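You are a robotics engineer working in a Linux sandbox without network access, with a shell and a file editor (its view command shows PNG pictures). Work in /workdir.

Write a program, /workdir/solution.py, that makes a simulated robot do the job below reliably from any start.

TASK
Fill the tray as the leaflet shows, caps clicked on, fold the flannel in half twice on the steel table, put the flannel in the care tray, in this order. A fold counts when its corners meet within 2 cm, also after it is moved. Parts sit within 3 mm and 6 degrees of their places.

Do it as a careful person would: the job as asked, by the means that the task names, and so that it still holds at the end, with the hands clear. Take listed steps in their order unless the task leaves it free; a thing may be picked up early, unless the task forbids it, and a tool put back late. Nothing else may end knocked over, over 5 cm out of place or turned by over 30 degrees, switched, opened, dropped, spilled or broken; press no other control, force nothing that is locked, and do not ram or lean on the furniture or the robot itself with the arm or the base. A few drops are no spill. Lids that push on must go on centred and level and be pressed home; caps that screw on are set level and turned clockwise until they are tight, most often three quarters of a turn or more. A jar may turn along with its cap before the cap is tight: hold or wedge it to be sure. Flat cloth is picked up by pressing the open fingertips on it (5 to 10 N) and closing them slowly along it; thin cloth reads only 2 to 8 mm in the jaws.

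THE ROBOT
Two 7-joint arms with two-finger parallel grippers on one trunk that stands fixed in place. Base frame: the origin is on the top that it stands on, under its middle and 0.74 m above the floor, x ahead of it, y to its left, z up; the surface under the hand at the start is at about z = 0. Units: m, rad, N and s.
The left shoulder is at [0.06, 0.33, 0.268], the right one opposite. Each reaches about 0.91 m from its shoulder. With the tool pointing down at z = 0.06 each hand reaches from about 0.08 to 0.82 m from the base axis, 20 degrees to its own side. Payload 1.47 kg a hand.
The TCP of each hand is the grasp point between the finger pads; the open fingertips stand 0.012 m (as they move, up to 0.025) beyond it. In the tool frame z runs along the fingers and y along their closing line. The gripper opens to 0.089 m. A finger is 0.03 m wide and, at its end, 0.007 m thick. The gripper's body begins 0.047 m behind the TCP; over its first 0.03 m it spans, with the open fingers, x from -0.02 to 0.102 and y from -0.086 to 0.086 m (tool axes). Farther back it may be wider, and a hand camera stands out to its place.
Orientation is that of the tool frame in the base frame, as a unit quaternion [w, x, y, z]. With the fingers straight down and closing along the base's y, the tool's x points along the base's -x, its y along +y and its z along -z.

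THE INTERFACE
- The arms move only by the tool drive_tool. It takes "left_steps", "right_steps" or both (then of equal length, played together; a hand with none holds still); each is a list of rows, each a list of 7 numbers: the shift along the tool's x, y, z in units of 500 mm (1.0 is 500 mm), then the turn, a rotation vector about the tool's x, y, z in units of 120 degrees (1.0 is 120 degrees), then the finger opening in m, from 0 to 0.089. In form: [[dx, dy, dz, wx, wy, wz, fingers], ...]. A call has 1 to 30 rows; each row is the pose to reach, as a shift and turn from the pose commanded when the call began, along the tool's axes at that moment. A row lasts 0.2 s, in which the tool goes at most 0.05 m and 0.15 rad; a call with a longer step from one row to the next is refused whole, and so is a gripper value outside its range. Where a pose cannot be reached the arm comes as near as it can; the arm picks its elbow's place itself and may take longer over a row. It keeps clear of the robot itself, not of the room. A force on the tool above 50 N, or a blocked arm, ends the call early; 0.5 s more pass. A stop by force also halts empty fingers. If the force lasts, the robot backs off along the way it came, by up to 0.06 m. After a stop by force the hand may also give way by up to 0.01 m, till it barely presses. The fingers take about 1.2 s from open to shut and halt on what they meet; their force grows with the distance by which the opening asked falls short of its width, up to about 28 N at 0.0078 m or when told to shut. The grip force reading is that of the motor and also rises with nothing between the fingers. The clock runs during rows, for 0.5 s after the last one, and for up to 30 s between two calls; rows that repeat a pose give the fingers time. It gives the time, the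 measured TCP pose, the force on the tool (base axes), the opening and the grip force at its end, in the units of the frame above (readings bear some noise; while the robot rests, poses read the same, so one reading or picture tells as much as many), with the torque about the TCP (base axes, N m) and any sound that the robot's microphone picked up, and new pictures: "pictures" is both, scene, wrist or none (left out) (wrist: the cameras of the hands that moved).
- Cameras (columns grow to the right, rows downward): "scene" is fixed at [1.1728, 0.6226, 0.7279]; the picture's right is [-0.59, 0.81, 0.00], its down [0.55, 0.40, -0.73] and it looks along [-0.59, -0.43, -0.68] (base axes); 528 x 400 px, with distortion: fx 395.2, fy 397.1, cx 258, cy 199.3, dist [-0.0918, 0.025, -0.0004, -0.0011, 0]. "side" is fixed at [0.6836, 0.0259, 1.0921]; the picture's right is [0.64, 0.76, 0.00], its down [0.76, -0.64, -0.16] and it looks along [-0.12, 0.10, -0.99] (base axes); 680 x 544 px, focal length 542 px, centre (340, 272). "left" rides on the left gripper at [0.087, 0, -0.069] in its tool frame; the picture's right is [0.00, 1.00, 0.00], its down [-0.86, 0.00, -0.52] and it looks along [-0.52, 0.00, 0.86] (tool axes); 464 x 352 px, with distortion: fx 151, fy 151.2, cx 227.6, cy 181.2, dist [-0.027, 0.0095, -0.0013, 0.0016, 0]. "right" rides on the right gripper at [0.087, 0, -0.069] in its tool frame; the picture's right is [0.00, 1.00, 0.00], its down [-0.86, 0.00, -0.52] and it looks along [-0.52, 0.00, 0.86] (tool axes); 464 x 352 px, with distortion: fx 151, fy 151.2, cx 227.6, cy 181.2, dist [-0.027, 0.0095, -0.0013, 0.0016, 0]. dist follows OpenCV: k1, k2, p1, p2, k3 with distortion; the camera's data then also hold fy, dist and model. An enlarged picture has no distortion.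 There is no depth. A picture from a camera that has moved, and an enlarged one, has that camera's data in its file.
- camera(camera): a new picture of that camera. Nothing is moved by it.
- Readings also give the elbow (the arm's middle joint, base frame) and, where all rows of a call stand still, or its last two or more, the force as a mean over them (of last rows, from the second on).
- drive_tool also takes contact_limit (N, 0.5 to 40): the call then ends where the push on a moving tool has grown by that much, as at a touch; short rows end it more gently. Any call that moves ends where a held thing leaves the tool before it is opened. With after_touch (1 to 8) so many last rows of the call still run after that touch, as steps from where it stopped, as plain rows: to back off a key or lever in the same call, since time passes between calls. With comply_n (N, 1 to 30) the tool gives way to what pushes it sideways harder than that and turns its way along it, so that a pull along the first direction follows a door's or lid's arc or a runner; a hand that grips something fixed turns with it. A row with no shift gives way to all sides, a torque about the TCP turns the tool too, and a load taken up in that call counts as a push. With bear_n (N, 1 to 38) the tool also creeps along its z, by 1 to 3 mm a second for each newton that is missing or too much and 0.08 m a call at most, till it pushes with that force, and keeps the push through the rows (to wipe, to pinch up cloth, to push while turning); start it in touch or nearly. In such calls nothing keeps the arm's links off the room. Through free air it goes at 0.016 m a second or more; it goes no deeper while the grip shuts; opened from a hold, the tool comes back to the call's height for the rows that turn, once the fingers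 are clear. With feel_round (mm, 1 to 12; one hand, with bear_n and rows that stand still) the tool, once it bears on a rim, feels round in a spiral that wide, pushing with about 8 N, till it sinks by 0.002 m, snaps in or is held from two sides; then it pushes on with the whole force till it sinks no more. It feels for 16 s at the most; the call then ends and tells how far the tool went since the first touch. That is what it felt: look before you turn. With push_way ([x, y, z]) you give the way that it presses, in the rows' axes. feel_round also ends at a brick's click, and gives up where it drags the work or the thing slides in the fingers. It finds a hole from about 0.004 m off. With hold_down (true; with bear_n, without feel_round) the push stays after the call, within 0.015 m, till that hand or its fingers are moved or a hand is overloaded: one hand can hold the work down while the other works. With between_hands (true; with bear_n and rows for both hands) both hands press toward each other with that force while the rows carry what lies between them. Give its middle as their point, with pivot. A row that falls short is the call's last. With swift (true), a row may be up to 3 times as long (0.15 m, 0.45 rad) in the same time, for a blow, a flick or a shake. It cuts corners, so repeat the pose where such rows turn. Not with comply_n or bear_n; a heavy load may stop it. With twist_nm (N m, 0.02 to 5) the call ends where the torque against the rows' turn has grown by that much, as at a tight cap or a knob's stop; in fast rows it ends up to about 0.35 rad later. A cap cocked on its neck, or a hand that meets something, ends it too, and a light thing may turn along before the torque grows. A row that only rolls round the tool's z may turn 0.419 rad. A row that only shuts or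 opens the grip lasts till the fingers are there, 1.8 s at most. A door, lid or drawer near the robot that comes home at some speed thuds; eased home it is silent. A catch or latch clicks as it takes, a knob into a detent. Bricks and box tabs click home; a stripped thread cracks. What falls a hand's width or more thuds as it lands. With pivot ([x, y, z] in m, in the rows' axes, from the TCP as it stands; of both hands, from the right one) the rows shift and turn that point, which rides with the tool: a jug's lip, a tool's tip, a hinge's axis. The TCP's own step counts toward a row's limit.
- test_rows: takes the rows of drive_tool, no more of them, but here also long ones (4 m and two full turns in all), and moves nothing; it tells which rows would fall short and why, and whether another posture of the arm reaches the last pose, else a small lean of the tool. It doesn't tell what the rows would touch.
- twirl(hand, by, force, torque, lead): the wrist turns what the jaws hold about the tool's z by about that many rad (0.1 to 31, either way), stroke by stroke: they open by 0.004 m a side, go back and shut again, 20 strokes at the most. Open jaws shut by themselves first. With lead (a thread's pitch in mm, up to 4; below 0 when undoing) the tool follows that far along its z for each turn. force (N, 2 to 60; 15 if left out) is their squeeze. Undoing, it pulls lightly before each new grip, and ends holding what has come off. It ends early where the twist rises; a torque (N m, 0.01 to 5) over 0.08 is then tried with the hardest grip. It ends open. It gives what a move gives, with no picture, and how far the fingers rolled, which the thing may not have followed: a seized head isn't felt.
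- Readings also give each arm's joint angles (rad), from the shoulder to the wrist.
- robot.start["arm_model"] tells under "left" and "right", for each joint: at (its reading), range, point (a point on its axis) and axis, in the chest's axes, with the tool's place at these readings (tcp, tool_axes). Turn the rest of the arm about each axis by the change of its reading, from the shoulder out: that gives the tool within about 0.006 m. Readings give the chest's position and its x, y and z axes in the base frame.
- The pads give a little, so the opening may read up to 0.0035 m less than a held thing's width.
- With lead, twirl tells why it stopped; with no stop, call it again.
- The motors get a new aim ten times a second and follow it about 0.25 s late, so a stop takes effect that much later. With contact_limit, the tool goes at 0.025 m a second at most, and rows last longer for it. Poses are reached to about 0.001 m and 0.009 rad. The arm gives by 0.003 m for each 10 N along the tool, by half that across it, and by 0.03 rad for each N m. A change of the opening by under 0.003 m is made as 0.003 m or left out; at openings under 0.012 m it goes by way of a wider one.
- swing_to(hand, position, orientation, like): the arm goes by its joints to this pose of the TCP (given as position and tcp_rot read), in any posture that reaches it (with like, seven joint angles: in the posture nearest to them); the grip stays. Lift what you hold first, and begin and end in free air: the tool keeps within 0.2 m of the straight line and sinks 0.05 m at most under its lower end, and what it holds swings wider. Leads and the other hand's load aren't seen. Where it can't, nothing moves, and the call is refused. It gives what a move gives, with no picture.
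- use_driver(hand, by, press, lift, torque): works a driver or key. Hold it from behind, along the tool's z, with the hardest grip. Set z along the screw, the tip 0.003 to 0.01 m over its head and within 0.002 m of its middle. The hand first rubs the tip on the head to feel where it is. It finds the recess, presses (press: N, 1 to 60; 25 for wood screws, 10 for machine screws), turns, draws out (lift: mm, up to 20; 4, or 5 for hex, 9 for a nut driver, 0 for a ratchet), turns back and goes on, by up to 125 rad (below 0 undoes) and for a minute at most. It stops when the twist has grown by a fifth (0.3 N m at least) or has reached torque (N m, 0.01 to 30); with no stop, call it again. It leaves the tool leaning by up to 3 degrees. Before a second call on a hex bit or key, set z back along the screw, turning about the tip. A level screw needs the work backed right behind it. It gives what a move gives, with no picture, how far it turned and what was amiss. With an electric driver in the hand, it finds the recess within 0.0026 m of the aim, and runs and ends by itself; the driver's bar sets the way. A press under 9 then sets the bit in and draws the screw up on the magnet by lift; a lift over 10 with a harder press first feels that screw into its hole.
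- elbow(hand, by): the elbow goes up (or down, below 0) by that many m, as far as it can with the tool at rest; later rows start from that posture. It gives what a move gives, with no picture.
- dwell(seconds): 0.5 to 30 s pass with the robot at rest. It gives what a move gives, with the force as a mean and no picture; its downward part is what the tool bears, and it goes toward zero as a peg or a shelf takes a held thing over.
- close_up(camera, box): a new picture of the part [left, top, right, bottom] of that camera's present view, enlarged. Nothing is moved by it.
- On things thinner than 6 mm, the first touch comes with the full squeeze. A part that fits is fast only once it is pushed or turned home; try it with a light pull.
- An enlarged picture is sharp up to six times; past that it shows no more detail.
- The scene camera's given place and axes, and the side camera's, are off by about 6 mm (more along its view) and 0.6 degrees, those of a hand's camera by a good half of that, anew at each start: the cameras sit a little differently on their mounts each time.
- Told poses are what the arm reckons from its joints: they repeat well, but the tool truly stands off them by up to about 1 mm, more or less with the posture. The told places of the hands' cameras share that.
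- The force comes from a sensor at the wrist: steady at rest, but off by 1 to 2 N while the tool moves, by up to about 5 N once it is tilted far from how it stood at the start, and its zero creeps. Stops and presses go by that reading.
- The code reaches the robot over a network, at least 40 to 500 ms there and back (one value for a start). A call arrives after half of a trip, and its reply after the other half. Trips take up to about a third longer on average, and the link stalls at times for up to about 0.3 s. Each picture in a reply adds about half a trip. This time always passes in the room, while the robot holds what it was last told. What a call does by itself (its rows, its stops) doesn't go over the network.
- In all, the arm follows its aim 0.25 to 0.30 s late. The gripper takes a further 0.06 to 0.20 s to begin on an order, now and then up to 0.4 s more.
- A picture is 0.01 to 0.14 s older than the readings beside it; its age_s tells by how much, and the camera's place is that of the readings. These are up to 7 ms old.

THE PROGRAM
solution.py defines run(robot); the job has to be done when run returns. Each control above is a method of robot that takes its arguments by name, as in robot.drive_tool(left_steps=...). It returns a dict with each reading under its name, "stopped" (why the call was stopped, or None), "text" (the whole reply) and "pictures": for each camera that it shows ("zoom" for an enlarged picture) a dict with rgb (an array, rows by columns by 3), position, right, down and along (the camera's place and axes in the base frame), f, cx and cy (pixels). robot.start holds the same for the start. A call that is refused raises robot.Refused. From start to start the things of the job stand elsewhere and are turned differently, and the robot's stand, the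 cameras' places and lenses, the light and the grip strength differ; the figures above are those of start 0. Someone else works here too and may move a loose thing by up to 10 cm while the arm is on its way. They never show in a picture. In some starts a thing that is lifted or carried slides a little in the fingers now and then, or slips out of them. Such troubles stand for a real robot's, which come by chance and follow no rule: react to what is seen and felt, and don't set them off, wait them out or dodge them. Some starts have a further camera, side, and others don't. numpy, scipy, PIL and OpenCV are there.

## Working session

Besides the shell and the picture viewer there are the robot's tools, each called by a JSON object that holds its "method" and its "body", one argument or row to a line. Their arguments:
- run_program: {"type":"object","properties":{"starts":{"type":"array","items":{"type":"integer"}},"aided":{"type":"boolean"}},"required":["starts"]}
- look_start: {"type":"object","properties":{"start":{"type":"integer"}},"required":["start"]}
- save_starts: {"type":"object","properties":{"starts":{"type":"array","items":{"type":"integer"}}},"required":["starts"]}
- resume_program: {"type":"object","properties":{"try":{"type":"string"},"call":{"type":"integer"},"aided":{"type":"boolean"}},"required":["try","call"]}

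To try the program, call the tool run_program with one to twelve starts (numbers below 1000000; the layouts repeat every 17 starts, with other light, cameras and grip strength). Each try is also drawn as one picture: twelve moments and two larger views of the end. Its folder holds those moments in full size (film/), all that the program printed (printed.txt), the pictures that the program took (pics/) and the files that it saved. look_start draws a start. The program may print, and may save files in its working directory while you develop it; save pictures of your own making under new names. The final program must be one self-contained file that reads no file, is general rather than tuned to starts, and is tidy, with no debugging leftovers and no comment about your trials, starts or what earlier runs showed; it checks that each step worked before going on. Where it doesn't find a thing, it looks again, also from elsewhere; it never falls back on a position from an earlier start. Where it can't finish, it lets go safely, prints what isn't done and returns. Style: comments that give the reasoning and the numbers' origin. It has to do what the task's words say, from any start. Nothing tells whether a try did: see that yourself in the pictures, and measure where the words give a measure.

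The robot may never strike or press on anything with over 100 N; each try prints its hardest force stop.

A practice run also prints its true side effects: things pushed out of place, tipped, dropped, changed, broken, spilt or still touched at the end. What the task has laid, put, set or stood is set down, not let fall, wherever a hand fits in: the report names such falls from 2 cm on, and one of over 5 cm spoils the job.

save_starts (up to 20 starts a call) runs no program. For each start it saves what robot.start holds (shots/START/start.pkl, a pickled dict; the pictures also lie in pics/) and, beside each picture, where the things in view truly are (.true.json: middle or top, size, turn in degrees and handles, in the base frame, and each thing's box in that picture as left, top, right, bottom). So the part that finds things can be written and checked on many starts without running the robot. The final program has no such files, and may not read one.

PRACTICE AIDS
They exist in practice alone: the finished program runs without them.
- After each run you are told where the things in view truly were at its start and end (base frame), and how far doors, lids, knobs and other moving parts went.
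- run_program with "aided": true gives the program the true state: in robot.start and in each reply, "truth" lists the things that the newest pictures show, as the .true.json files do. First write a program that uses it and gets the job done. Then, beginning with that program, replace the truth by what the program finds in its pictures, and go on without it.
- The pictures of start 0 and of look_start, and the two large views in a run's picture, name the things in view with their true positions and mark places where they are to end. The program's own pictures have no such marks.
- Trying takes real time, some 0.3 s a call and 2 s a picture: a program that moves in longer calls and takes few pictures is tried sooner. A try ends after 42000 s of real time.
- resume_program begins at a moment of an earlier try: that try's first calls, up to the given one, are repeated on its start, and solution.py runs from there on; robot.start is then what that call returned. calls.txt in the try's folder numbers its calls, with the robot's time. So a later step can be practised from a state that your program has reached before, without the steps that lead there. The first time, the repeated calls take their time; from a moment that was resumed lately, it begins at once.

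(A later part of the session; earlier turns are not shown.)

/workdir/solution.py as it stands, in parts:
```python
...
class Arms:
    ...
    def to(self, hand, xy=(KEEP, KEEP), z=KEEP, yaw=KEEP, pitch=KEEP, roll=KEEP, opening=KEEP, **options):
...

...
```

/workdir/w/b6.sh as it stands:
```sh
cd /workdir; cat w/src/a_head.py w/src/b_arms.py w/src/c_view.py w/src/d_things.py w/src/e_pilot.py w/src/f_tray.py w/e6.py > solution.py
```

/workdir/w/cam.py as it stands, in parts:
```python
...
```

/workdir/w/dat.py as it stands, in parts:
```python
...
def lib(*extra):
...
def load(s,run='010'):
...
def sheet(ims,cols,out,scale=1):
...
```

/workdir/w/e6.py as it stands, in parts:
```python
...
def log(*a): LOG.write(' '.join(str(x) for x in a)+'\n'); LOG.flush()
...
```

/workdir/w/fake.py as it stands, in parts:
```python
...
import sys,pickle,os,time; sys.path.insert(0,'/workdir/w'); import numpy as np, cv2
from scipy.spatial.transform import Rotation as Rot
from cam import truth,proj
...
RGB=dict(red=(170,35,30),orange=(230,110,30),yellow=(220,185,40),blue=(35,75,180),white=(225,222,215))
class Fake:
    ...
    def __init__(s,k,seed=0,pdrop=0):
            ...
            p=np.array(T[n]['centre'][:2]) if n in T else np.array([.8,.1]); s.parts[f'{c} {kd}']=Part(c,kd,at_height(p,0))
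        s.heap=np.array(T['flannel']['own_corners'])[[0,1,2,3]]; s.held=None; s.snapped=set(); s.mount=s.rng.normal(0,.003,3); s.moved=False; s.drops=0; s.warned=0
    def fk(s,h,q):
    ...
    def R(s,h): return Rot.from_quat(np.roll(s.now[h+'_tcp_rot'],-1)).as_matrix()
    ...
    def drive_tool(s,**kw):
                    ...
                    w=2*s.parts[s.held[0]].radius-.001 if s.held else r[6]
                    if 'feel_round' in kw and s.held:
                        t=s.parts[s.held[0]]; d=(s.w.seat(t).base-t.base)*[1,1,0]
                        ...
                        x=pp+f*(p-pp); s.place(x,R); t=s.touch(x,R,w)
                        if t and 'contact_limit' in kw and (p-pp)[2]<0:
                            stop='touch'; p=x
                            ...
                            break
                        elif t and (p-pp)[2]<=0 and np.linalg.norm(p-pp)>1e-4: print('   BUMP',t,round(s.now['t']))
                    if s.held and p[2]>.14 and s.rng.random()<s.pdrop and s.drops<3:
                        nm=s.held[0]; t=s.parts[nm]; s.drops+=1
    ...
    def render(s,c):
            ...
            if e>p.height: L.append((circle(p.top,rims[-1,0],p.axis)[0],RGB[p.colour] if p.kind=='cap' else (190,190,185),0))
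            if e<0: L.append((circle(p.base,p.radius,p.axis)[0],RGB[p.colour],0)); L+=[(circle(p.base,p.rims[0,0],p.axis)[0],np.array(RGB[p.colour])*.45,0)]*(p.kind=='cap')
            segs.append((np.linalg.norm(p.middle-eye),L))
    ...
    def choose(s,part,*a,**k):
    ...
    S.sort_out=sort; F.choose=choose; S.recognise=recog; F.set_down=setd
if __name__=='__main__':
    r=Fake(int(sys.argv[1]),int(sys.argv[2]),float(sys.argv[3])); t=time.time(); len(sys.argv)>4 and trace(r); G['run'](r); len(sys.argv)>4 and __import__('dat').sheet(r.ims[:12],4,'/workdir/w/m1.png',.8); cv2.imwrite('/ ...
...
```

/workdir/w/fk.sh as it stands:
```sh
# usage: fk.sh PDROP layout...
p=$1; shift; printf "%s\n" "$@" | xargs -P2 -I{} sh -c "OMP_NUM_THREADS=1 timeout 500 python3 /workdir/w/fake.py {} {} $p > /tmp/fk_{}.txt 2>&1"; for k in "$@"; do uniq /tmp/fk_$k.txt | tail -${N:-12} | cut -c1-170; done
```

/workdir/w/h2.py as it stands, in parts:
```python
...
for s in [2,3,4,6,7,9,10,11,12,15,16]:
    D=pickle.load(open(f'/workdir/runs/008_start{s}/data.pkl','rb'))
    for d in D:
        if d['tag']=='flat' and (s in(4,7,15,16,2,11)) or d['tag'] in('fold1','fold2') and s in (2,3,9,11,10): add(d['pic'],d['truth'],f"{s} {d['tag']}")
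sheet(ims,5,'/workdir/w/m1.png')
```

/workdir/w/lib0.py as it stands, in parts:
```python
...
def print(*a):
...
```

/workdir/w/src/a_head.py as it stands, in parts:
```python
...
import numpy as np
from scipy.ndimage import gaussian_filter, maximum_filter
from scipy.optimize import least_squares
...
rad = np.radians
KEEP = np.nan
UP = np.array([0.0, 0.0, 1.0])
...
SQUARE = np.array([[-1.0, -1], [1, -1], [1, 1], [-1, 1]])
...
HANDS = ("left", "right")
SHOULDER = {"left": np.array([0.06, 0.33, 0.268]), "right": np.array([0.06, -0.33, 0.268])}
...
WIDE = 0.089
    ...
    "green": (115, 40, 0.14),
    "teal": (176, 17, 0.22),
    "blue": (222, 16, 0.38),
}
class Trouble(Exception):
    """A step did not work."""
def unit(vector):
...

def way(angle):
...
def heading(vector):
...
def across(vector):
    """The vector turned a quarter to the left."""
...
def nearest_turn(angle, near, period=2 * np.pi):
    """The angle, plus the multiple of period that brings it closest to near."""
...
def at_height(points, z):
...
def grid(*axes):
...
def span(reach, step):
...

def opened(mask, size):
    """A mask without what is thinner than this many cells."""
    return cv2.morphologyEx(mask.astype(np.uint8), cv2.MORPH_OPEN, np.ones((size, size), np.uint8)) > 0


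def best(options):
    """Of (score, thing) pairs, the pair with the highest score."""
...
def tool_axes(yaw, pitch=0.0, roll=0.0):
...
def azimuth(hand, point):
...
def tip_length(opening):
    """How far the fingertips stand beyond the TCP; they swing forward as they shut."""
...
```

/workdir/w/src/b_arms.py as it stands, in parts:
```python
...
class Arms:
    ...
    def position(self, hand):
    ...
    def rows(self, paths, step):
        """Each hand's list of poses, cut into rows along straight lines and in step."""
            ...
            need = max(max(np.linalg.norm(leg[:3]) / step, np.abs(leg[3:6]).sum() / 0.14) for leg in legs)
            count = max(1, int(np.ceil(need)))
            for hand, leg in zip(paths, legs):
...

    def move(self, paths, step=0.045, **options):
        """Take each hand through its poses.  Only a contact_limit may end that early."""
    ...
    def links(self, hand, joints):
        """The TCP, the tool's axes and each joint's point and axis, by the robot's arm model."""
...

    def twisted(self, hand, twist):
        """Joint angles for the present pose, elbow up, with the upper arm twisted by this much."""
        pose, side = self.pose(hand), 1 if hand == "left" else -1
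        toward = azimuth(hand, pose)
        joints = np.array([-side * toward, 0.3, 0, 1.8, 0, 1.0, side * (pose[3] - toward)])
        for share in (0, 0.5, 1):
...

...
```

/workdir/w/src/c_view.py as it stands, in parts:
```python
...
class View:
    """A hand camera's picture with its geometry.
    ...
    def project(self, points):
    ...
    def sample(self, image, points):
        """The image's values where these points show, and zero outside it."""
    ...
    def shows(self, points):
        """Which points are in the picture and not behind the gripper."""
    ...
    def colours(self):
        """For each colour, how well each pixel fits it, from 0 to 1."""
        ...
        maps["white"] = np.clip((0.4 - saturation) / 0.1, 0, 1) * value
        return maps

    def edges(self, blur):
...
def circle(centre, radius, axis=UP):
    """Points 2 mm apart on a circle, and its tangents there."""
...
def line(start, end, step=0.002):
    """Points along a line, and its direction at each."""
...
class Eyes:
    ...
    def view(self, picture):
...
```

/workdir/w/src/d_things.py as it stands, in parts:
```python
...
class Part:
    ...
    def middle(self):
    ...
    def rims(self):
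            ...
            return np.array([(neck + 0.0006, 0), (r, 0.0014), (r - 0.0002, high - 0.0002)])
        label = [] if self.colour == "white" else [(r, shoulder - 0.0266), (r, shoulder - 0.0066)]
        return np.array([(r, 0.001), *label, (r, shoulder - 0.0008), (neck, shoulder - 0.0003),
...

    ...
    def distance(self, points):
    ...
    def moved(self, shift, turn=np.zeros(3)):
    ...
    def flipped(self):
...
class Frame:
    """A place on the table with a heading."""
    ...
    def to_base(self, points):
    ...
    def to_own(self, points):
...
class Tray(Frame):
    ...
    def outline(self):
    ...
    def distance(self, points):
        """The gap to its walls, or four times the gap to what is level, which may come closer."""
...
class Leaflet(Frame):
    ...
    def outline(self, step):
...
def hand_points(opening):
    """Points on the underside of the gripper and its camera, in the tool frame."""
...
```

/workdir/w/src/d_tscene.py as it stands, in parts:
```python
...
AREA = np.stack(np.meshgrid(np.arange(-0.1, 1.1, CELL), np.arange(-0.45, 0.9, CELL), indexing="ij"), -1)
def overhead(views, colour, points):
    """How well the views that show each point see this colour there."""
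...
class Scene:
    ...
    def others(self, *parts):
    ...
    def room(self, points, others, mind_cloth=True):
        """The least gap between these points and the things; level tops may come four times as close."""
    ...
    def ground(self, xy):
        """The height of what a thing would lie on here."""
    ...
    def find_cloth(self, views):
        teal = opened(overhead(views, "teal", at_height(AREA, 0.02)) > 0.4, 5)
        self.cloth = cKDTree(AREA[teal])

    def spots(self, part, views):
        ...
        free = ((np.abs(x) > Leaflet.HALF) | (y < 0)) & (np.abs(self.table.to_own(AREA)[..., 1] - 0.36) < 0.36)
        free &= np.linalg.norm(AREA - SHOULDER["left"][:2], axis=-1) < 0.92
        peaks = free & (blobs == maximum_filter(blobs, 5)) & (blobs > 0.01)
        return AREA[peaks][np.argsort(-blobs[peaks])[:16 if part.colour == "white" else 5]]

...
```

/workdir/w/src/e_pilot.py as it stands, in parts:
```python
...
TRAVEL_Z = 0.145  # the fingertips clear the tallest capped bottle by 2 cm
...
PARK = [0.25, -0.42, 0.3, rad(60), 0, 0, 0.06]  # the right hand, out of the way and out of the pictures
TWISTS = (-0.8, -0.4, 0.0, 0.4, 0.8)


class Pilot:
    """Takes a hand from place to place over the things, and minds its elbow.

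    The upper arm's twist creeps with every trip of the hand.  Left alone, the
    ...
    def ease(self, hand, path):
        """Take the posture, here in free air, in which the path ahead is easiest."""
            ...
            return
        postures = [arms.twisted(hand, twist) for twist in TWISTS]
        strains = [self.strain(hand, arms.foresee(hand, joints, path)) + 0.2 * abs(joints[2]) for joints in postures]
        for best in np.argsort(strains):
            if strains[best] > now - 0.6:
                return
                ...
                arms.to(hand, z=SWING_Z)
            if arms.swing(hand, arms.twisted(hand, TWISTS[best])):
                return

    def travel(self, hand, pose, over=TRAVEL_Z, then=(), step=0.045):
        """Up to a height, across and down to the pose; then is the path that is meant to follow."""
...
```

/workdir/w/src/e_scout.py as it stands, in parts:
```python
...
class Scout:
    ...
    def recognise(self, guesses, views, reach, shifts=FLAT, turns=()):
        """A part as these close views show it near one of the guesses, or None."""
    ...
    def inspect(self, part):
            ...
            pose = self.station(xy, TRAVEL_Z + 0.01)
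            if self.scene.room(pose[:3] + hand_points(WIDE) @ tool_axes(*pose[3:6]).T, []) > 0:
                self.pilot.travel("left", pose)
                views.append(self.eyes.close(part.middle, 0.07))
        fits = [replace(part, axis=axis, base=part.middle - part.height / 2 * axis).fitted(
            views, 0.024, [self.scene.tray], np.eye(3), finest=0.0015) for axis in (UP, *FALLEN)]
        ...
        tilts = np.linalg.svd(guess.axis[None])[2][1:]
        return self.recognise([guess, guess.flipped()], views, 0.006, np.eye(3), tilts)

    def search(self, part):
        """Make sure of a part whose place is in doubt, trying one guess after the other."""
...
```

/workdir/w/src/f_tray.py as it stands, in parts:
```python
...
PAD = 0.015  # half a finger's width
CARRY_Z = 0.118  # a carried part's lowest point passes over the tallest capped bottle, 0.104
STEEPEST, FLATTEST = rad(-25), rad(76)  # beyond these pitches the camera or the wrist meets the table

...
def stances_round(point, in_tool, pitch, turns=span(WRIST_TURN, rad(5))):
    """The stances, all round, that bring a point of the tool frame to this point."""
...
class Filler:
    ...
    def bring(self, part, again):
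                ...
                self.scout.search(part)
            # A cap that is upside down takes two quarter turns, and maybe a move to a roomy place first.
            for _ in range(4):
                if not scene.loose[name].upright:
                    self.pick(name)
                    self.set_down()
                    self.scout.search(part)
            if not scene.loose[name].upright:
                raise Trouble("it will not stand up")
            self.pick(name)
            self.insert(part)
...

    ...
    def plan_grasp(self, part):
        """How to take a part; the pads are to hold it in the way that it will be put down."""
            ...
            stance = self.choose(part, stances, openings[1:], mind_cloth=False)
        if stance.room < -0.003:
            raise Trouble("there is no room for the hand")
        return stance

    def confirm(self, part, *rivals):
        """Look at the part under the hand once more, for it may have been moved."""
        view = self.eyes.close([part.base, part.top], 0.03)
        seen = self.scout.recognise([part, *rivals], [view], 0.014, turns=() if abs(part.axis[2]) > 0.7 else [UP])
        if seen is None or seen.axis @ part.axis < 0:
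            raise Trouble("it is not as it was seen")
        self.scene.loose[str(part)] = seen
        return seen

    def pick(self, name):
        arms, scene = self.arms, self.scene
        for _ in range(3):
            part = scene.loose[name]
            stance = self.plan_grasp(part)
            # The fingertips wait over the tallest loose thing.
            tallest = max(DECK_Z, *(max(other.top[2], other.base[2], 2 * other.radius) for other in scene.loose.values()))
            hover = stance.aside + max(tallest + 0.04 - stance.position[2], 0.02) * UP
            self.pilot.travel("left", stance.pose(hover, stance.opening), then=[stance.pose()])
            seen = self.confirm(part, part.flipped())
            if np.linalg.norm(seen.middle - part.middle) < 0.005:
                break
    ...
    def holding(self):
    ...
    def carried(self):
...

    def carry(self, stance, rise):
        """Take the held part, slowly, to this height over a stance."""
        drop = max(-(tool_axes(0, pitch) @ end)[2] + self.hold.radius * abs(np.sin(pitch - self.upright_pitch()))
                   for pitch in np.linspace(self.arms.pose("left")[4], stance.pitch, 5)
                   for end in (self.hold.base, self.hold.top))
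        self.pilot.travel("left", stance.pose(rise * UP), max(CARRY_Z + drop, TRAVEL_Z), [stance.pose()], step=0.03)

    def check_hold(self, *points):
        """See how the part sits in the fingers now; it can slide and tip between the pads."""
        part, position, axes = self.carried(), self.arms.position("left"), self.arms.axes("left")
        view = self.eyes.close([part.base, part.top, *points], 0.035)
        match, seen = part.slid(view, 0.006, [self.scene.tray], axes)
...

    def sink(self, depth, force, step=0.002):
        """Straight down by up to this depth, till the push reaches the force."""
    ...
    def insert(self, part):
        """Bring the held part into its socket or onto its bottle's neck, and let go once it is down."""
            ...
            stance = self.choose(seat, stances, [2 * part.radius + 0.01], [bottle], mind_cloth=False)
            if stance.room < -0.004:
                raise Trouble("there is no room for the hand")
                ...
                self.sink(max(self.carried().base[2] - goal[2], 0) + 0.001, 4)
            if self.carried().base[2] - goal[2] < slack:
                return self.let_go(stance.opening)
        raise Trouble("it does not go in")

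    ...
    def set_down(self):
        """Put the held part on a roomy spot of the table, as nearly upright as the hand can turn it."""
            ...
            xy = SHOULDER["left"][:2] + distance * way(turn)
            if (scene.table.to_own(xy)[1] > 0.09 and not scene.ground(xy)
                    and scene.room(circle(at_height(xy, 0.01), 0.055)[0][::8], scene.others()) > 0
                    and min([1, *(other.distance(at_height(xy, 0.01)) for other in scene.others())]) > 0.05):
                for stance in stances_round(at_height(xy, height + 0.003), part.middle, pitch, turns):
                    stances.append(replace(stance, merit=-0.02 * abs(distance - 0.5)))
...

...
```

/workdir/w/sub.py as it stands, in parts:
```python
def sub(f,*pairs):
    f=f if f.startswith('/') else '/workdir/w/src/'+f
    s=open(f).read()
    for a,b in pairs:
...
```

```bash
cd /workdir/w; python3 - <<'E'
from sub import sub
sub('f_tray.py',('''            # A cap that is upside down takes two quarter turns, and maybe a move to a roomy place first.
            for _ in range(4):
                if not scene.loose[name].upright:
                    self.pick(name)
                    self.set_down()
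                    self.scout.search(part)
            if not scene.loose[name].upright:
                raise Trouble("it will not stand up")
''','''            # What has fallen may need nudges, a move to a roomy place and up to two quarter turns.
            for _ in range(7):
                if again and self.plan_grasp(scene.loose[name]).room < TIGHT:
                    self.nudge(name)
                elif scene.loose[name].upright:
                    break
                else:
                    self.pick(name)
                    self.set_down()
                self.scout.search(part)
            else:
                raise Trouble("it will not stand up in the clear")
'''),
('''        if stance.room < -0.003:
            raise Trouble("there is no room for the hand")
        return stance

''','''        return stance

    def nudge(self, name):
        """Drag a part, with the fingertips astride it, from where they cannot get round it."""
        scene, part = self.scene, self.scene.loose[name]
        core = at_height(np.linspace(part.base, part.top, 3), max(part.middle[2], 0.02))
        shift = max(at_height(0.04 * way(span(np.pi, rad(15))), 0), key=lambda shift: sum(
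            scene.room(core + share * shift, scene.others(part)) for share in (0.3, 0.6, 1)))
        crown = part.middle + (part.radius if abs(part.axis[2]) < 0.7 else part.height / 2) * UP
        stances = [replace(stance, merit=stance.merit + 0.005 * abs(way(stance.yaw) @ part.axis[:2]))
                   for pitch in rad([0, -15, 15, 30])
                   for stance in stances_round(crown, np.array([0, 0, tip_length(0)]), pitch)]
        stance = self.choose(part, stances, [part.radius], mind_cloth=False)
        if stance.room < TIGHT - 0.01:
            raise Trouble("there is no room for the hand")
        self.pilot.travel("left", stance.pose(0.015 * UP, stance.opening))
        self.sink(0.025, 3)
        self.sink(0.001, 4)
        self.arms.to("left", stance.position + shift, step=0.005, contact_limit=8)
        scene.loose[name] = part.moved((self.arms.position("left") - stance.position) * [1, 1, 0])

'''),
('''            stance = self.plan_grasp(part)
''','''            stance = self.plan_grasp(part)
            if stance.room < TIGHT:
                raise Trouble("there is no room for the hand")
'''),
('if stance.room < -0.004:','if stance.room < TIGHT:'),
('''        if stance.room < -0.003:
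            raise Trouble("there is no room to''','''        if stance.room < TIGHT:
            raise Trouble("there is no room to'''),
("CARRY_Z = 0.118  # a carried part's lowest point passes over the tallest capped bottle, 0.104\n","TIGHT = -0.003  # the hand's model is this much too big\n"),
('''            if (scene.table.to_own(xy)[1] > 0.09 and not scene.ground(xy)
                    and scene.room(circle(at_height(xy, 0.01), 0.055)[0][::8], scene.others()) > 0
                    and min([1, *(other.distance(at_height(xy, 0.01)) for other in scene.others())]) > 0.05):
''','''            if (scene.table.to_own(xy)[1] > 0.09 and scene.leaflet.to_own(xy)[1] < -0.08 and not scene.ground(xy)
                    and scene.room(at_height([xy], 0.02), scene.others()) > 0.055):
'''))
s=open('src/f_tray.py').read(); a=s.index('    def carry('); b=s.index('    def check_hold(')
open('src/f_tray.py','w').write(s[:a]+'''    def carry(self, stance, rise):
        """Take the held part to this height over a stance, slowly and no higher than the things on the way ask."""
        ends = [circle(end, self.hold.radius, self.hold.axis)[0][::4] for end in (self.hold.base, self.hold.top)]
        body = np.concatenate([hand_points(2 * self.hold.radius), *ends])
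        swept = np.concatenate([at_height(pose, 0) + body @ tool_axes(*pose[3:6]).T
                                for pose in self.arms.rows({"left": [stance.pose()]}, 0.01)["left"]])
        over = next((z for z in np.arange(self.arms.position("left")[2] + 0.015, 0.2, 0.01)
                     if self.scene.room(swept + (z - 0.01) * UP, self.scene.others()) > 0.012), 0.2)
        self.pilot.travel("left", stance.pose(rise * UP), over, [stance.pose()], step=0.03)

'''+s[b:])
sub('/workdir/w/fake.py',("if s.held and p[2]>.14 and","if s.held and p[2]>.085 and"),("                    if 'feel_round' in kw","""                    if not s.held and kw.get('contact_limit')==8:
                        for nm,t in s.parts.items():
                            if np.linalg.norm((t.middle-pp)[:2])<.012 and t.distance(pp+.025*R[:,2])<.005: s.parts[nm]=t.moved((p-pp)*[1,1,0])
                    if 'feel_round' in kw"""),("elif t and (p-pp)[2]<=0 and np","elif t and (p-pp)[2]<=1e-5 and kw.get('contact_limit')!=8 and np"),("if t and 'contact_limit' in kw and (p-pp)[2]<0:","if t and 'contact_limit' in kw and (p-pp)[2]<-1e-5:"))
E
N=9 bash fk.sh 0.015 2 4 9 11 13 14 15 16 0 1 | grep -v "not to be seen in the fingers"
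```

```text
Setback with the white cap: it is not to be seen
   touched white bottle
   LIMIT left [ 0.9 -2.1 -0.   3.3 -0.1  1.6  0. ] 580
Setback with the white cap: it is not to be seen
   touched white bottle
   LIMIT left [ 1.  -2.1 -0.1  3.3 -0.2  1.6  0.1] 633
Setback with the white cap: it is not to be seen
Stopped: the white cap could not be placed
END ['2', '2', '0.015'] robot s 649 pics 235 real 147 off ['white cap'] snapped 4
   DROP orange cap [0.54 0.04 0.01] [0. 0. 1.]
   DROP blue cap [0.76 0.31 0.01] [-0.6 -0.8  0. ]
   DROP blue cap [0.71 0.18 0.01] [0. 0. 1.]
END ['4', '4', '0.015'] robot s 418 pics 104 real 41 off [] snapped 5
   DROP blue bottle [0.57 0.56 0.01] [1.  0.3 0. ]
   DROP blue bottle [0.36 0.04 0.01] [1.  0.1 0. ]
   touched blue bottle
   DROP blue bottle [ 0.24 -0.12  0.01] [-0.4  0.9  0. ]
   LIMIT left [ 0.8 -0.1  0.5  2.5  0.   0.1  0. ] 332
END ['9', '9', '0.015'] robot s 534 pics 128 real 77 off [] snapped 5
   DROP orange bottle [0.49 0.28 0.02] [ 0.2 -1.   0. ]
Setback with the orange bottle: it is not in its place
   DROP orange bottle [ 0.41 -0.06  0.01] [-1.   0.2  0. ]
END ['11', '11', '0.015'] robot s 469 pics 109 real 70 off [] snapped 5
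Setback with the red cap: it is not in its place
   DROP yellow cap [0.3  0.34 0.01] [-0. -0. -1.]
Setback with the yellow cap: it is not in its place
Setback with the red cap: there is no room for the hand
Setback with the yellow cap: it is not to be seen
Setback with the red cap: it is not as it was seen
Setback with the yellow cap: it is not to be seen
Stopped: the yellow cap could not be placed
END ['13', '13', '0.015'] robot s 644 pics 247 real 112 off ['yellow cap'] snapped 4
   DROP orange bottle [0.4  0.07 0.01] [0.1 1.  0. ]
   DROP orange bottle [0.43 0.12 0.01] [0.7 0.7 0. ]
   DROP orange cap [0.51 0.15 0.02] [0. 0. 1.]
Setback with the orange cap: it is not in its place
END ['14', '14', '0.015'] robot s 484 pics 127 real 82 off [] snapped 5
Setback with the white bottle: it will not stand up in the clear
   touched white bottle
Setback with the white bottle: it will not stand up in the clear
   touched white bottle
Setback with the white bottle: it will not stand up in the clear
   touched white bottle
Setback with the white bottle: it will not stand up in the clear
Stopped: the white bottle could not be placed
END ['15', '15', '0.015'] robot s 872 pics 216 real 252 off ['white bottle', 'orange cap', 'blue cap', 'white cap', 'yellow cap', 'red cap'] snapped 0
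   DROP orange bottle [0.59 0.33 0.02] [-0.7 -0.7  0. ]
   DROP orange bottle [0.6  0.09 0.01] [0.9 0.5 0. ]
Setback with the orange bottle: it is not in its place
   DROP orange bottle [ 0.25 -0.12  0.01] [ 0.3 -1.   0. ]
END ['16', '16', '0.015'] robot s 484 pics 119 real 80 off [] snapped 5
   DROP orange bottle [0.6  0.11 0.01] [0.8 0.6 0. ]
Setback with the orange bottle: it is not in its place
   DROP blue bottle [0.59 0.37 0.02] [ 0.6 -0.8  0. ]
   DROP blue bottle [ 0.32 -0.07  0.01] [-1.  -0.1  0. ]
   LIMIT left [ 1.4 -0.2 -0.4  2.6 -0.4  0.1  0.3] 279
   LIMIT left [ 1.5 -0.2 -0.4  2.7  0.1  0.  -0.2] 326
END ['0', '0', '0.015'] robot s 521 pics 126 real 97 off [] snapped 5
   DROP orange bottle [0.59 0.33 0.02] [-0.7 -0.7  0. ]
Setback with the orange bottle: it is not in its place
   LIMIT left [ 0.7 -2.1  0.1  3.3  0.1  1.6 -0.1] 183
   DROP red bottle [0.4  0.09 0.01] [-0.8 -0.6  0. ]
   LIMIT left [ 0.7 -0.7  0.1  3.1  0.3  0.  -0.3] 269
   touched red bottle
   LIMIT left [ 0.9 -0.6  0.1  3.  -0.4  0.1  0.5] 365
END ['1', '1', '0.015'] robot s 573 pics 128 real 94 off [] snapped 5
```

```bash
cd /workdir/w; (python3 fake.py 15 15 0.015 t 2>&1 | cut -c1-200 | head -12) & (python3 fake.py 2 2 0.015 t 2>&1 | cut -c1-200 | grep -A9 "DROP white cap" |head -12 > /tmp/o2) ; wait; cat /tmp/o2; python3 fake.py 13 13 0.015 t 2>&1 | cut -c1-200 | head -16
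```

```text
   DROP orange bottle [0.44 0.2  0.02] [0.9 0.4 0. ]
Setback with the orange bottle: it is not in its place
   DROP blue bottle [0.44 0.35 0.02] [0.9 0.4 0. ]
Setback with the blue bottle: it is not to be seen in the fingers
   DROP white bottle [0.57 0.1  0.02] [-0.7 -0.7  0. ]
Setback with the white bottle: it is not to be seen in the fingers
  rec 3 orange bottle true [0.9 0.4 0. ] guess [0.9 0.3 0. ] [0.02 1.   0.  ] -> (array([0.9, 0.4, 0. ]), array([ 0.02, -0.03,  0.13]))
  set down, pitch 75.0
  rec 3 orange bottle true [0. 0. 1.] guess [0. 0. 1.] [-0.3  -0.05  0.34] -> (array([ 0., -0.,  1.]), array([-0.02,  0.04,  0.25]))
  rec 2 blue bottle true [0.9 0.4 0. ] guess [0.9 0.3 0. ] [-0.2   0.35  0.  ] -> (array([0.9, 0.3, 0. ]), array([0.08, 0.04, 0.03]))
  set down, pitch 74.0
  rec 3 blue bottle true [0. 0. 1.] guess [0. 0. 1.] [-0.48 -0.08  0.83] -> (array([0., 0., 1.]), array([-0.01,  0.01,  0.27]))
   DROP white cap [0.62 0.07 0.01] [-0. -0. -1.]
Setback with the white cap: it is not to be seen in the fingers
  sort: missed white cap [0.62 0.07 0.01] True [] [0.24, 0.35, 0.38]
   touched white bottle
  rec 3 white cap true [-0. -0. -1.] guess [ 0.8 -0.6  0. ] [ 10.29 160.93 -16.  ] -> None
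  sort: missed white cap [0.62 0.07 0.01] True [] [0.23, 0.31, 0.34]
   LIMIT left [ 0.7 -2.1  0.2  3.3  0.2  1.6 -0.1] 472
  rec 2 white cap true [-0. -0. -1.] guess [0.5 0.9 0. ] [-331.71  112.93   42.  ] -> None
  sort: missed white cap [0.62 0.07 0.01] False [] [0.25, 0.36, 0.39]
Setback with the white cap: it is not to be seen
   DROP yellow bottle [0.69 0.37 0.02] [-1.  -0.3  0. ]
Setback with the yellow bottle: it is not to be seen in the fingers
  rec 3 yellow bottle true [-1.  -0.3  0. ] guess [-0.9 -0.3  0. ] [-0.32  0.11  0.  ] -> (array([-1. , -0.2,  0. ]), array([-0.1 , -0.07,  0.  ]))
  set down, pitch 1.0
  rec 3 yellow bottle true [-0.8 -0.6 -0. ] guess [-0.8 -0.6  0. ] [-0.23 -0.3  -0.17] -> (array([-0.8, -0.6,  0. ]), array([-0.11, -0.02,  0.18]))
  set down, pitch 74.0
  rec 3 yellow bottle true [0. 0. 1.] guess [0. 0. 1.] [0.04 0.27 0.8 ] -> (array([0., 0., 1.]), array([-0.05, -0.01,  0.43]))
   DROP red cap [0.31 0.2  0.01] [0. 0. 1.]
Setback with the red cap: it is not in its place
   DROP yellow cap [0.3  0.34 0.01] [-0. -0. -1.]
Setback with the yellow cap: it is not in its place
  sort: missed yellow cap [0.3  0.34 0.01] False [] [0.18, 0.21, 0.23]
  room [-11.08 -15.  ] -0.11013970649554128 z -0.02753492662388532 tray -0.0198375925036835 leaf 0.00961381342459597 {'red bottle': np.float64(-0.007), 'yellow bottle': np.float64(-0.014)}
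  room [-27.96 -15.  ] -0.05000532262214881 z -0.012501330655537206 tray -0.01276349384537269 leaf 0.013564699481833685 {'red bottle': np.float64(-0.001), 'yellow bottle': np.float64(-0.004)}
Setback with the red cap: there is no room for the hand
  sort: missed yellow cap [0.3  0.34 0.01] False [] [0.17, 0.22, 0.24]
```

```bash
cd /workdir/w; python3 - <<'E'
from sub import sub
s=open('src/e_pilot.py').read(); a=s.index('    def travel(')
open('src/e_pilot.py','w').write(s[:a]+'''    def route(self, hand, pose, over):
        """Up to a height, across and down to the pose."""
        start, goal = self.arms.pose(hand), np.array(pose, float)
        start[2] = max(start[2], over, goal[2])
        goal[2] = max(over, goal[2])
        path = [start]
        # Turned round with a steep pitch, the wrist would go through straight.
        if max(abs(start[4]), abs(goal[4])) > rad(35):
            path += [np.r_[start[:4], 0, start[5:]], np.r_[goal[:4], 0, goal[5:]]]
        # Close by its shoulder the arm would fold up, so the way bends round that.
        middle = (start[:2] + goal[:2]) / 2 - SHOULDER[hand][:2]
        if np.linalg.norm(middle) < 0.22:
            path.insert(len(path) // 2 + 1, np.r_[SHOULDER[hand][:2] + 0.25 * unit(middle), (start + goal)[2:4] / 2, 0, 0, KEEP])
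        return path + [goal, pose]

    def travel(self, hand, pose, over=TRAVEL_Z, then=(), step=0.045):
        """Go to a pose over the things; then is the path that is meant to follow."""
        self.ease(hand, self.route(hand, pose, over) + list(then))
        self.arms.move({hand: self.route(hand, pose, over)}, step)
''')
sub('b_arms.py',("count = max(1, int(np.ceil(need)))","count = int(np.ceil(need - 1e-3)) or int(goals[0] is next(iter(paths.values()))[-1])"))
sub('b_arms.py',("count = int(np.ceil(need - 1e-3)) or int(goals[0] is next(iter(paths.values()))[-1])","count = max(1, int(np.ceil(need)))"))
sub('e_scout.py',('''        return self.recognise([guess, guess.flipped()], views, 0.006, np.eye(3), tilts)
''','''        found = self.recognise([guess, guess.flipped()], views, 0.006, np.eye(3), tilts)
        return found if found and found.middle[2] > min(found.radius, found.height / 2) - 0.005 else None
'''),('''            if self.scene.room(pose[:3] + hand_points(WIDE) @ tool_axes(*pose[3:6]).T, []) > 0:''','''            if self.scene.room(pose[:3] + hand_points(WIDE) @ tool_axes(*pose[3:6]).T, [], False) > 0:'''),
('''        fits = [replace(part''','''        if not views:
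            return None
        fits = [replace(part'''))
sub('d_tscene.py',('''        free &= np.linalg.norm(AREA - SHOULDER["left"][:2], axis=-1) < 0.92
''','''        free &= np.abs(np.linalg.norm(AREA - SHOULDER["left"][:2], axis=-1) - 0.55) < 0.37
'''))
sub('f_tray.py',('''        self.pilot.travel("left", stance.pose(rise * UP), over, [stance.pose()], step=0.03)
''','''        if abs(stance.pitch - self.arms.pose("left")[4]) > rad(10):
            over = max(over, TRAVEL_Z + 0.03)
        self.pilot.travel("left", stance.pose(rise * UP), over, [stance.pose()], step=0.03)
'''),('''            if self.carried().base[2] - goal[2] < slack:
''','''            if self.holding() and self.carried().base[2] - goal[2] < slack:
'''))
sub('/workdir/w/fake.py',("np.array(RGB[p.colour])*.45,0)","np.array(RGB[p.colour])*.65,0)"))
E
(python3 fake.py 15 15 0.015 t 2>&1 | cut -c1-200 | grep -A8 "white" | head -16)
```

```text
   DROP white bottle [0.57 0.1  0.02] [-0.7 -0.7  0. ]
Setback with the white bottle: it is not to be seen in the fingers
  rec 3 orange bottle true [0.9 0.4 0. ] guess [0.9 0.3 0. ] [0.02 1.   0.  ] -> (array([0.9, 0.4, 0. ]), array([ 0.02, -0.03,  0.13]))
  set down, pitch 75.0
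  rec 3 orange bottle true [0. 0. 1.] guess [0. 0. 1.] [-0.3  -0.05  0.34] -> (array([ 0., -0.,  1.]), array([-0.02,  0.04,  0.25]))
  rec 2 blue bottle true [0.9 0.4 0. ] guess [0.9 0.3 0. ] [-0.2   0.35  0.  ] -> (array([0.9, 0.3, 0. ]), array([0.08, 0.04, 0.03]))
  set down, pitch 74.0
  rec 3 blue bottle true [0. 0. 1.] guess [0. 0. 1.] [-0.43 -0.08  0.82] -> (array([0., 0., 1.]), array([0.  , 0.02, 0.25]))
  rec 3 white bottle true [-0.7 -0.7  0. ] guess [-0.8 -0.6  0. ] [ 0.49 -1.28  1.  ] -> (array([-0.7, -0.7,  0. ]), array([-0.04, -0.1 , -0.16]))
  room [-131.73  -15.  ] -0.0069823425379019755 z 0.004330441731228745 tray -0.0069823425379019755 leaf 0.29392208466613673 {'yellow cap': np.float64(-0.004), 'orange bottle': np.float64(-0.007), 'blu
   touched white bottle
   touched white bottle
  rec 3 white bottle true [-0.7 -0.7  0. ] guess [-0.8 -0.6  0. ] [-0.04 -1.1   0.84] -> (array([-0.7, -0.7,  0. ]), array([-0.01, -0.03, -0.16]))
  room [-131.8  -20. ] -0.008634437302568604 z 0.002580413459594654 tray -0.008634437302568604 leaf 0.2875429288155502 {'yellow cap': np.float64(0.003), 'orange bottle': np.float64(-0.004), 'blue bott
   touched white bottle
   touched white bottle
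```

```bash
cd /workdir/w; python3 - <<'E'
from sub import sub
sub('/workdir/w/fake.py',("np.linalg.norm((t.middle-pp)[:2])<.012","np.linalg.norm((t.middle-pp-.025*R[:,2])[:2])<.012"))
sub('b_arms.py',('''    def twisted(self, hand, twist):
        """Joint angles for the present pose, elbow up, with the upper arm twisted by this much."""
        pose, side = self.pose(hand), 1 if hand == "left" else -1
        toward = azimuth(hand, pose)
''','''    def twisted(self, hand, pose, twist):
        """Joint angles for a pose, elbow up, with the upper arm twisted by this much."""
        toward, side = azimuth(hand, pose), 1 if hand == "left" else -1
'''))
sub('e_pilot.py',("arms.twisted(hand, twist) for","arms.twisted(hand, arms.pose(hand), twist) for"),("for best in np.argsort(strains):\n            if strains[best]","for index in np.argsort(strains):\n            if strains[index]"),("arms.twisted(hand, TWISTS[best])","arms.twisted(hand, arms.pose(hand), TWISTS[index])"),
('''    def route(self''','''    def balls(self, hand, pose):
        """Middles and radii of balls that fill out the hand, the wrist and the forearm at a pose."""
        _, _, points, _ = self.arms.links(hand, self.arms.twisted(hand, pose, 0.0))
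        middles = np.concatenate([pose[:3] + HAND_BALLS[:, :3] @ tool_axes(*pose[3:6]).T,
                                  np.linspace(points[3], points[4], 6), points[5:]])
        return np.c_[middles, np.r_[HAND_BALLS[:, 3], [0.05] * 8]]

    def apart(self, poses):
        """The least gap between the two arms, and from them to the mast, at a pose for each hand."""
        left, right = (self.balls(hand, np.array(poses[hand])) for hand in HANDS)
        return min((cdist(some[:, :3], others[:, :3]) - some[:, 3:] - others[:, 3]).min()
                   for some, others in ((left, right), (left, MAST), (right, MAST)))

    def route(self'''),
("TWISTS = (-0.8, -0.4, 0.0, 0.4, 0.8)\n",'''TWISTS = (-0.8, -0.4, 0.0, 0.4, 0.8)
# Balls (x, y, z, radius) that fill out the mast between the arms, and a hand in its tool frame.
MAST = np.r_[[[0, 0, 0.03, 0.05], [0, 0, 0.07, 0.045]], np.linspace([-0.01, 0, 0.11, 0.025], [-0.13, 0, 0.6, 0.025], 15)]
HAND_BALLS = np.concatenate([grid([0], [-0.04, 0.04], [0], [0.025]), grid([0], [-0.05, 0, 0.05], [-0.07, -0.12], [0.038]),
                             grid([0.075], [0], [-0.075], [0.035]), grid([0], [0], [-0.17, -0.22], [0.048])])
'''))
sub('a_head.py',("from scipy.spatial.transform","from scipy.spatial.distance import cdist\nfrom scipy.spatial.transform"),("import gaussian_filter, maximum_filter","import gaussian_filter, label, maximum_filter"),
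('''def opened(mask, size):
    """A mask without what is thinner than this many cells."""
    return cv2.morphologyEx(mask.astype(np.uint8), cv2.MORPH_OPEN, np.ones((size, size), np.uint8)) > 0
''','''def largest_patch(mask, size):
    """The largest patch of a mask, without what is thinner than this many cells."""
    patches, _ = label(cv2.morphologyEx(mask.astype(np.uint8), cv2.MORPH_OPEN, np.ones((size, size), np.uint8)))
    return patches == 1 + np.bincount(patches.ravel(), minlength=2)[1:].argmax()
'''),('''    "teal": (176, 17, 0.22),\n''',''))
sub('d_things.py',("label = []","band = []"),("*label,","*band,"))
sub('d_tscene.py',('''opened(overhead(views, "teal", at_height(AREA, 0.02)) > 0.4, 5)''','''largest_patch(overhead(views, "teal", at_height(AREA, 0.02)) > 0.4, 5)'''))
sub('c_view.py',('''        return maps
''','''        # The flannel has far less red than green and blue, even in its sheen; the steel is about neutral.
        red, green, blue = cv2.split(np.log(cv2.GaussianBlur(self.rgb, (0, 0), 0.7) + 8))
        maps["teal"] = np.clip((np.minimum(green, blue) - red - 0.22) / 0.3 + 0.5, 0, 1) * (blue - green < 0.35)
        return maps
'''))
E
cat > src/g_shape.py <<'E'


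# ---------------------------------------------------------------- the flannel's shape

SIDE = 0.297  # of the spread flannel, as measured
STRIDE = 0.002


class Shape:
    """The flannel's outline on a level plane, as points that run round it to the left."""

    def __init__(self, view, xy, z):
        steps = span(0.3, 0.001)
        cells = at_height(xy + grid(steps, steps).reshape(len(steps), -1, 2), z)
        shown = view.shows(cells)
        patch = largest_patch((view.sample(view.colours["teal"], cells) > 0.5) & shown, 3)
        if patch.sum() < 5000:
            raise Trouble("the flannel is not to be seen")
        self.whole = not (maximum_filter(patch, 7) & ~shown).any()
        contour = cv2.findContours(patch.astype(np.uint8), cv2.RETR_EXTERNAL, cv2.CHAIN_APPROX_NONE)[0][0]
        self.area = cv2.contourArea(contour) * 1e-6
        points = gaussian_filter(cells[contour[:, 0, 1], contour[:, 0, 0], :2], (1.5, 0), mode="wrap")
        lengths = np.cumsum(np.linalg.norm(points - np.roll(points, 1, 0), axis=1))
        self.points = np.transpose([np.interp(np.arange(0, lengths[-1], STRIDE), lengths, values, period=lengths[-1])
                                    for values in points.T])
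        self.middle = (self.points.min(0) + self.points.max(0)) / 2

    def chords(self, reach):
        """From each point, the ways to the points this far back and ahead along the outline."""
        return [unit(np.roll(self.points, side * round(reach / STRIDE), 0) - self.points) for side in (1, -1)]

    def bend(self, reach):
        """How far the outline turns left at each point, taken over this reach."""
        back, ahead = self.chords(reach)
        return nearest_turn(heading(ahead.T) - heading(-back.T), 0)

    def inward(self, index):
        """The way that halves the corner at a point."""
        back, ahead = self.chords(0.03)
        return heading(across(ahead[index] - back[index]))

    @cached_property
    def tips(self):
        """By its point's number, how much each tip looks like a true corner (1) and not like a fold's end."""
        bends = [self.bend(reach) for reach in (0.012, 0.025, 0.05)]
        likeness = np.mean([np.minimum(bend / rad(full), 1) for bend, full in zip(bends, (70, 80, 90))], 0)
        peaks = (bends[1] == maximum_filter(bends[1], 25, mode="wrap")) & (bends[1] > rad(35))
        return {index: likeness[index] for index in np.flatnonzero(peaks)}

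    def edge_likeness(self, first, second):
        """The outline from one corner to the next is as long as the flannel's side and has no notch: 0 at best."""
        run = np.arange(first, first + (second - first) % len(self.points)) % len(self.points)
        notch = max(0, -self.bend(0.025)[run].min() - rad(15))
        return -abs(len(run) * STRIDE - SIDE) / 0.3 - 0.2 * notch

    def corners(self, yaw):
        """The four corners, round to the left, from the one that is hindmost on the right of this heading."""
        turn = nearest_turn(rad(cv2.minAreaRect(self.points.astype(np.float32))[2]), yaw, np.pi / 2)
        diagonals = Frame(np.zeros(2), turn).to_base(SQUARE)
        return self.points[np.argmax(self.points @ diagonals.T, 0)]

    def sides(self, yaw):
        corners = self.corners(yaw)
        return np.linalg.norm(np.roll(corners, -1, 0) - corners, axis=1)

    def is_spread(self):
        corners = self.corners(0)
        square = all(self.bend(0.025)[np.all(self.points == corner, 1)] > rad(68) for corner in corners)
        return square and self.area > 0.94 * SIDE ** 2 and np.abs(self.sides(0) - SIDE).max() < 0.013
E
cat > t8.py <<'E'
from dat import *
g=lib('abcdg'); globals().update({k:v for k,v in g.items() if k!='__name__'})
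ims=[]; R=np.array([[1,1],[-1,1]])/2**.5
def one(p,tool,t,name,show):
    v=View(p,tool,np.zeros(6)); c=np.array(t['centre'][:2]); sh=Shape(v,c,.004); oc=np.array(t['own_corners'])[:,:2]; T=sh.tips
    pairs=sorted([(T[a]+T[b]+sh.edge_likeness(a,b),a,b) for a in T for b in T if a!=b and np.linalg.norm(sh.points[a]-sh.points[b])>.15],reverse=True)[:3]
    nm=lambda i:(lambda d:f'{d.argmin()}({d.min()*1000:.0f})')(np.linalg.norm(oc-sh.points[i],axis=1))
    print(name,'whole',sh.whole,'spread',sh.is_spread(),round(sh.area/SIDE**2,2),(sh.sides(.78)*1000).round(),*([f'{nm(a)}>{nm(b)}:{q:.2f}' for q,a,b in pairs] if not sh.is_spread() and 'fold' not in name else []))
    if show:
        im=v.rgb.copy(); [cv2.circle(im,tuple(u.astype(int)),0,(255,0,255),-1) for u in v.project(at_height(sh.points,.004))]
        for i in T: a,b=v.project(at_height([sh.points[i],sh.points[i]+.03*way(sh.inward(i))],.004)).astype(int); cv2.line(im,tuple(a),tuple(b),(255,255,0)); cv2.putText(im,'%.2f'%T[i],tuple(a),0,.4,(255,255,255))
        ims.append(im)
for s in [2,3,4,6,7,9,10,11,12,15,16]:
    for d in pickle.load(open(f'/workdir/runs/008_start{s}/data.pkl','rb')):
        if d['tag'] in('heap','flat') and not (s==15 and d['tag']=='flat'): one(d['pic'],(d['p'],d['R'],.089),d['truth'],f"{s} {d['tag']}",d['tag']=='heap' and s in(3,4,7,9,11,16))
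sheet(ims,3,'m1.png')
E
python3 t8.py
```

```text
2 heap whole True spread False 0.39 [165. 137. 285. 192.] 3(1)>2(18):1.92 2(18)>0(44):1.63 0(66)>2(18):1.63
2 flat whole True spread False 1.03 [294. 297. 302. 296.] 2(5)>1(4):1.92 1(4)>0(4):1.90 3(3)>2(5):1.79
3 heap whole True spread False 0.34 [177. 109. 256. 179.] 3(3)>2(5):1.93 2(5)>0(43):1.77 0(43)>3(3):1.38
3 flat whole True spread False 0.98 [282. 288. 293. 290.] 1(4)>0(3):1.92 2(3)>1(4):1.80 0(3)>3(3):1.79
4 heap whole True spread False 0.21 [197.  47. 207. 151.] 2(64)>0(40):1.74 3(6)>2(72):1.62 3(6)>2(64):1.39
4 flat whole False spread False 0.41 [ 30. 315. 172. 320.] 2(73)>3(4):1.56 2(73)>3(28):1.50 3(4)>0(42):1.41
4 flat whole False spread False 0.4 [ 37. 308. 171. 319.] 2(74)>3(48):1.90 3(10)>0(42):1.49 0(42)>2(74):1.35
6 heap whole True spread False 0.36 [204. 231.  54. 281.] 2(2)>0(42):1.71 3(4)>2(2):1.54 0(42)>3(4):1.49
6 flat whole True spread False 1.0 [285. 290. 294. 291.] 1(1)>0(1):1.88 2(2)>1(1):1.73 0(1)>3(3):1.70
7 heap whole True spread False 0.24 [152. 102. 219. 154.] 3(48)>2(4):1.90 2(4)>0(23):1.71 2(4)>0(29):1.67
7 flat whole False spread False 0.9 [259. 280. 298. 261.] 1(4)>0(5):1.92 0(5)>3(30):1.84 2(32)>1(4):1.84
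9 heap whole True spread False 0.36 [183. 114. 269. 196.] 3(6)>2(5):1.92 2(5)>0(49):1.79 0(77)>2(5):1.39
9 flat whole False spread False 1.04 [290. 296. 303. 298.] 1(3)>0(6):1.88 0(6)>3(8):1.78 2(8)>1(3):1.77
10 heap whole True spread False 0.36 [203. 194.  95. 273.] 3(9)>2(4):1.97 2(4)>0(41):1.85 0(41)>3(9):1.46
10 flat whole False spread False 0.99 [287. 291. 294. 280.] 2(9)>1(5):1.90 3(8)>2(9):1.80 0(6)>3(8):1.74
11 heap whole True spread False 0.37 [136. 155. 270. 186.] 3(3)>2(7):1.94 2(7)>0(37):1.66 2(7)>0(59):1.41
11 flat whole True spread False 0.99 [284. 290. 294. 289.] 1(6)>0(6):1.90 2(4)>1(6):1.87 0(6)>3(4):1.74
12 heap whole True spread False 0.35 [173. 113. 261. 188.] 3(4)>2(2):1.93 2(2)>0(46):1.81 0(46)>3(4):1.27
12 flat whole True spread False 0.99 [284. 289. 296. 291.] 1(4)>0(2):1.92 2(6)>1(4):1.78 0(2)>3(3):1.76
15 heap whole True spread False 0.41 [234. 185. 101. 281.] 3(3)>2(1):1.90 2(1)>0(45):1.86 0(45)>3(3):1.67
16 heap whole True spread False 0.22 [148. 107. 243. 141.] 2(7)>0(41):1.59 3(43)>2(7):1.47 3(76)>2(7):1.24
16 flat whole False spread False 0.81 [280. 220. 254. 221.] 3(54)>2(4):1.80 2(4)>1(59):1.45 1(59)>0(56):1.23
16 flat whole False spread False 0.78 [285. 271. 241. 211.] 2(73)>1(2):1.61 3(74)>2(65):1.60 3(74)>2(4):1.45
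```

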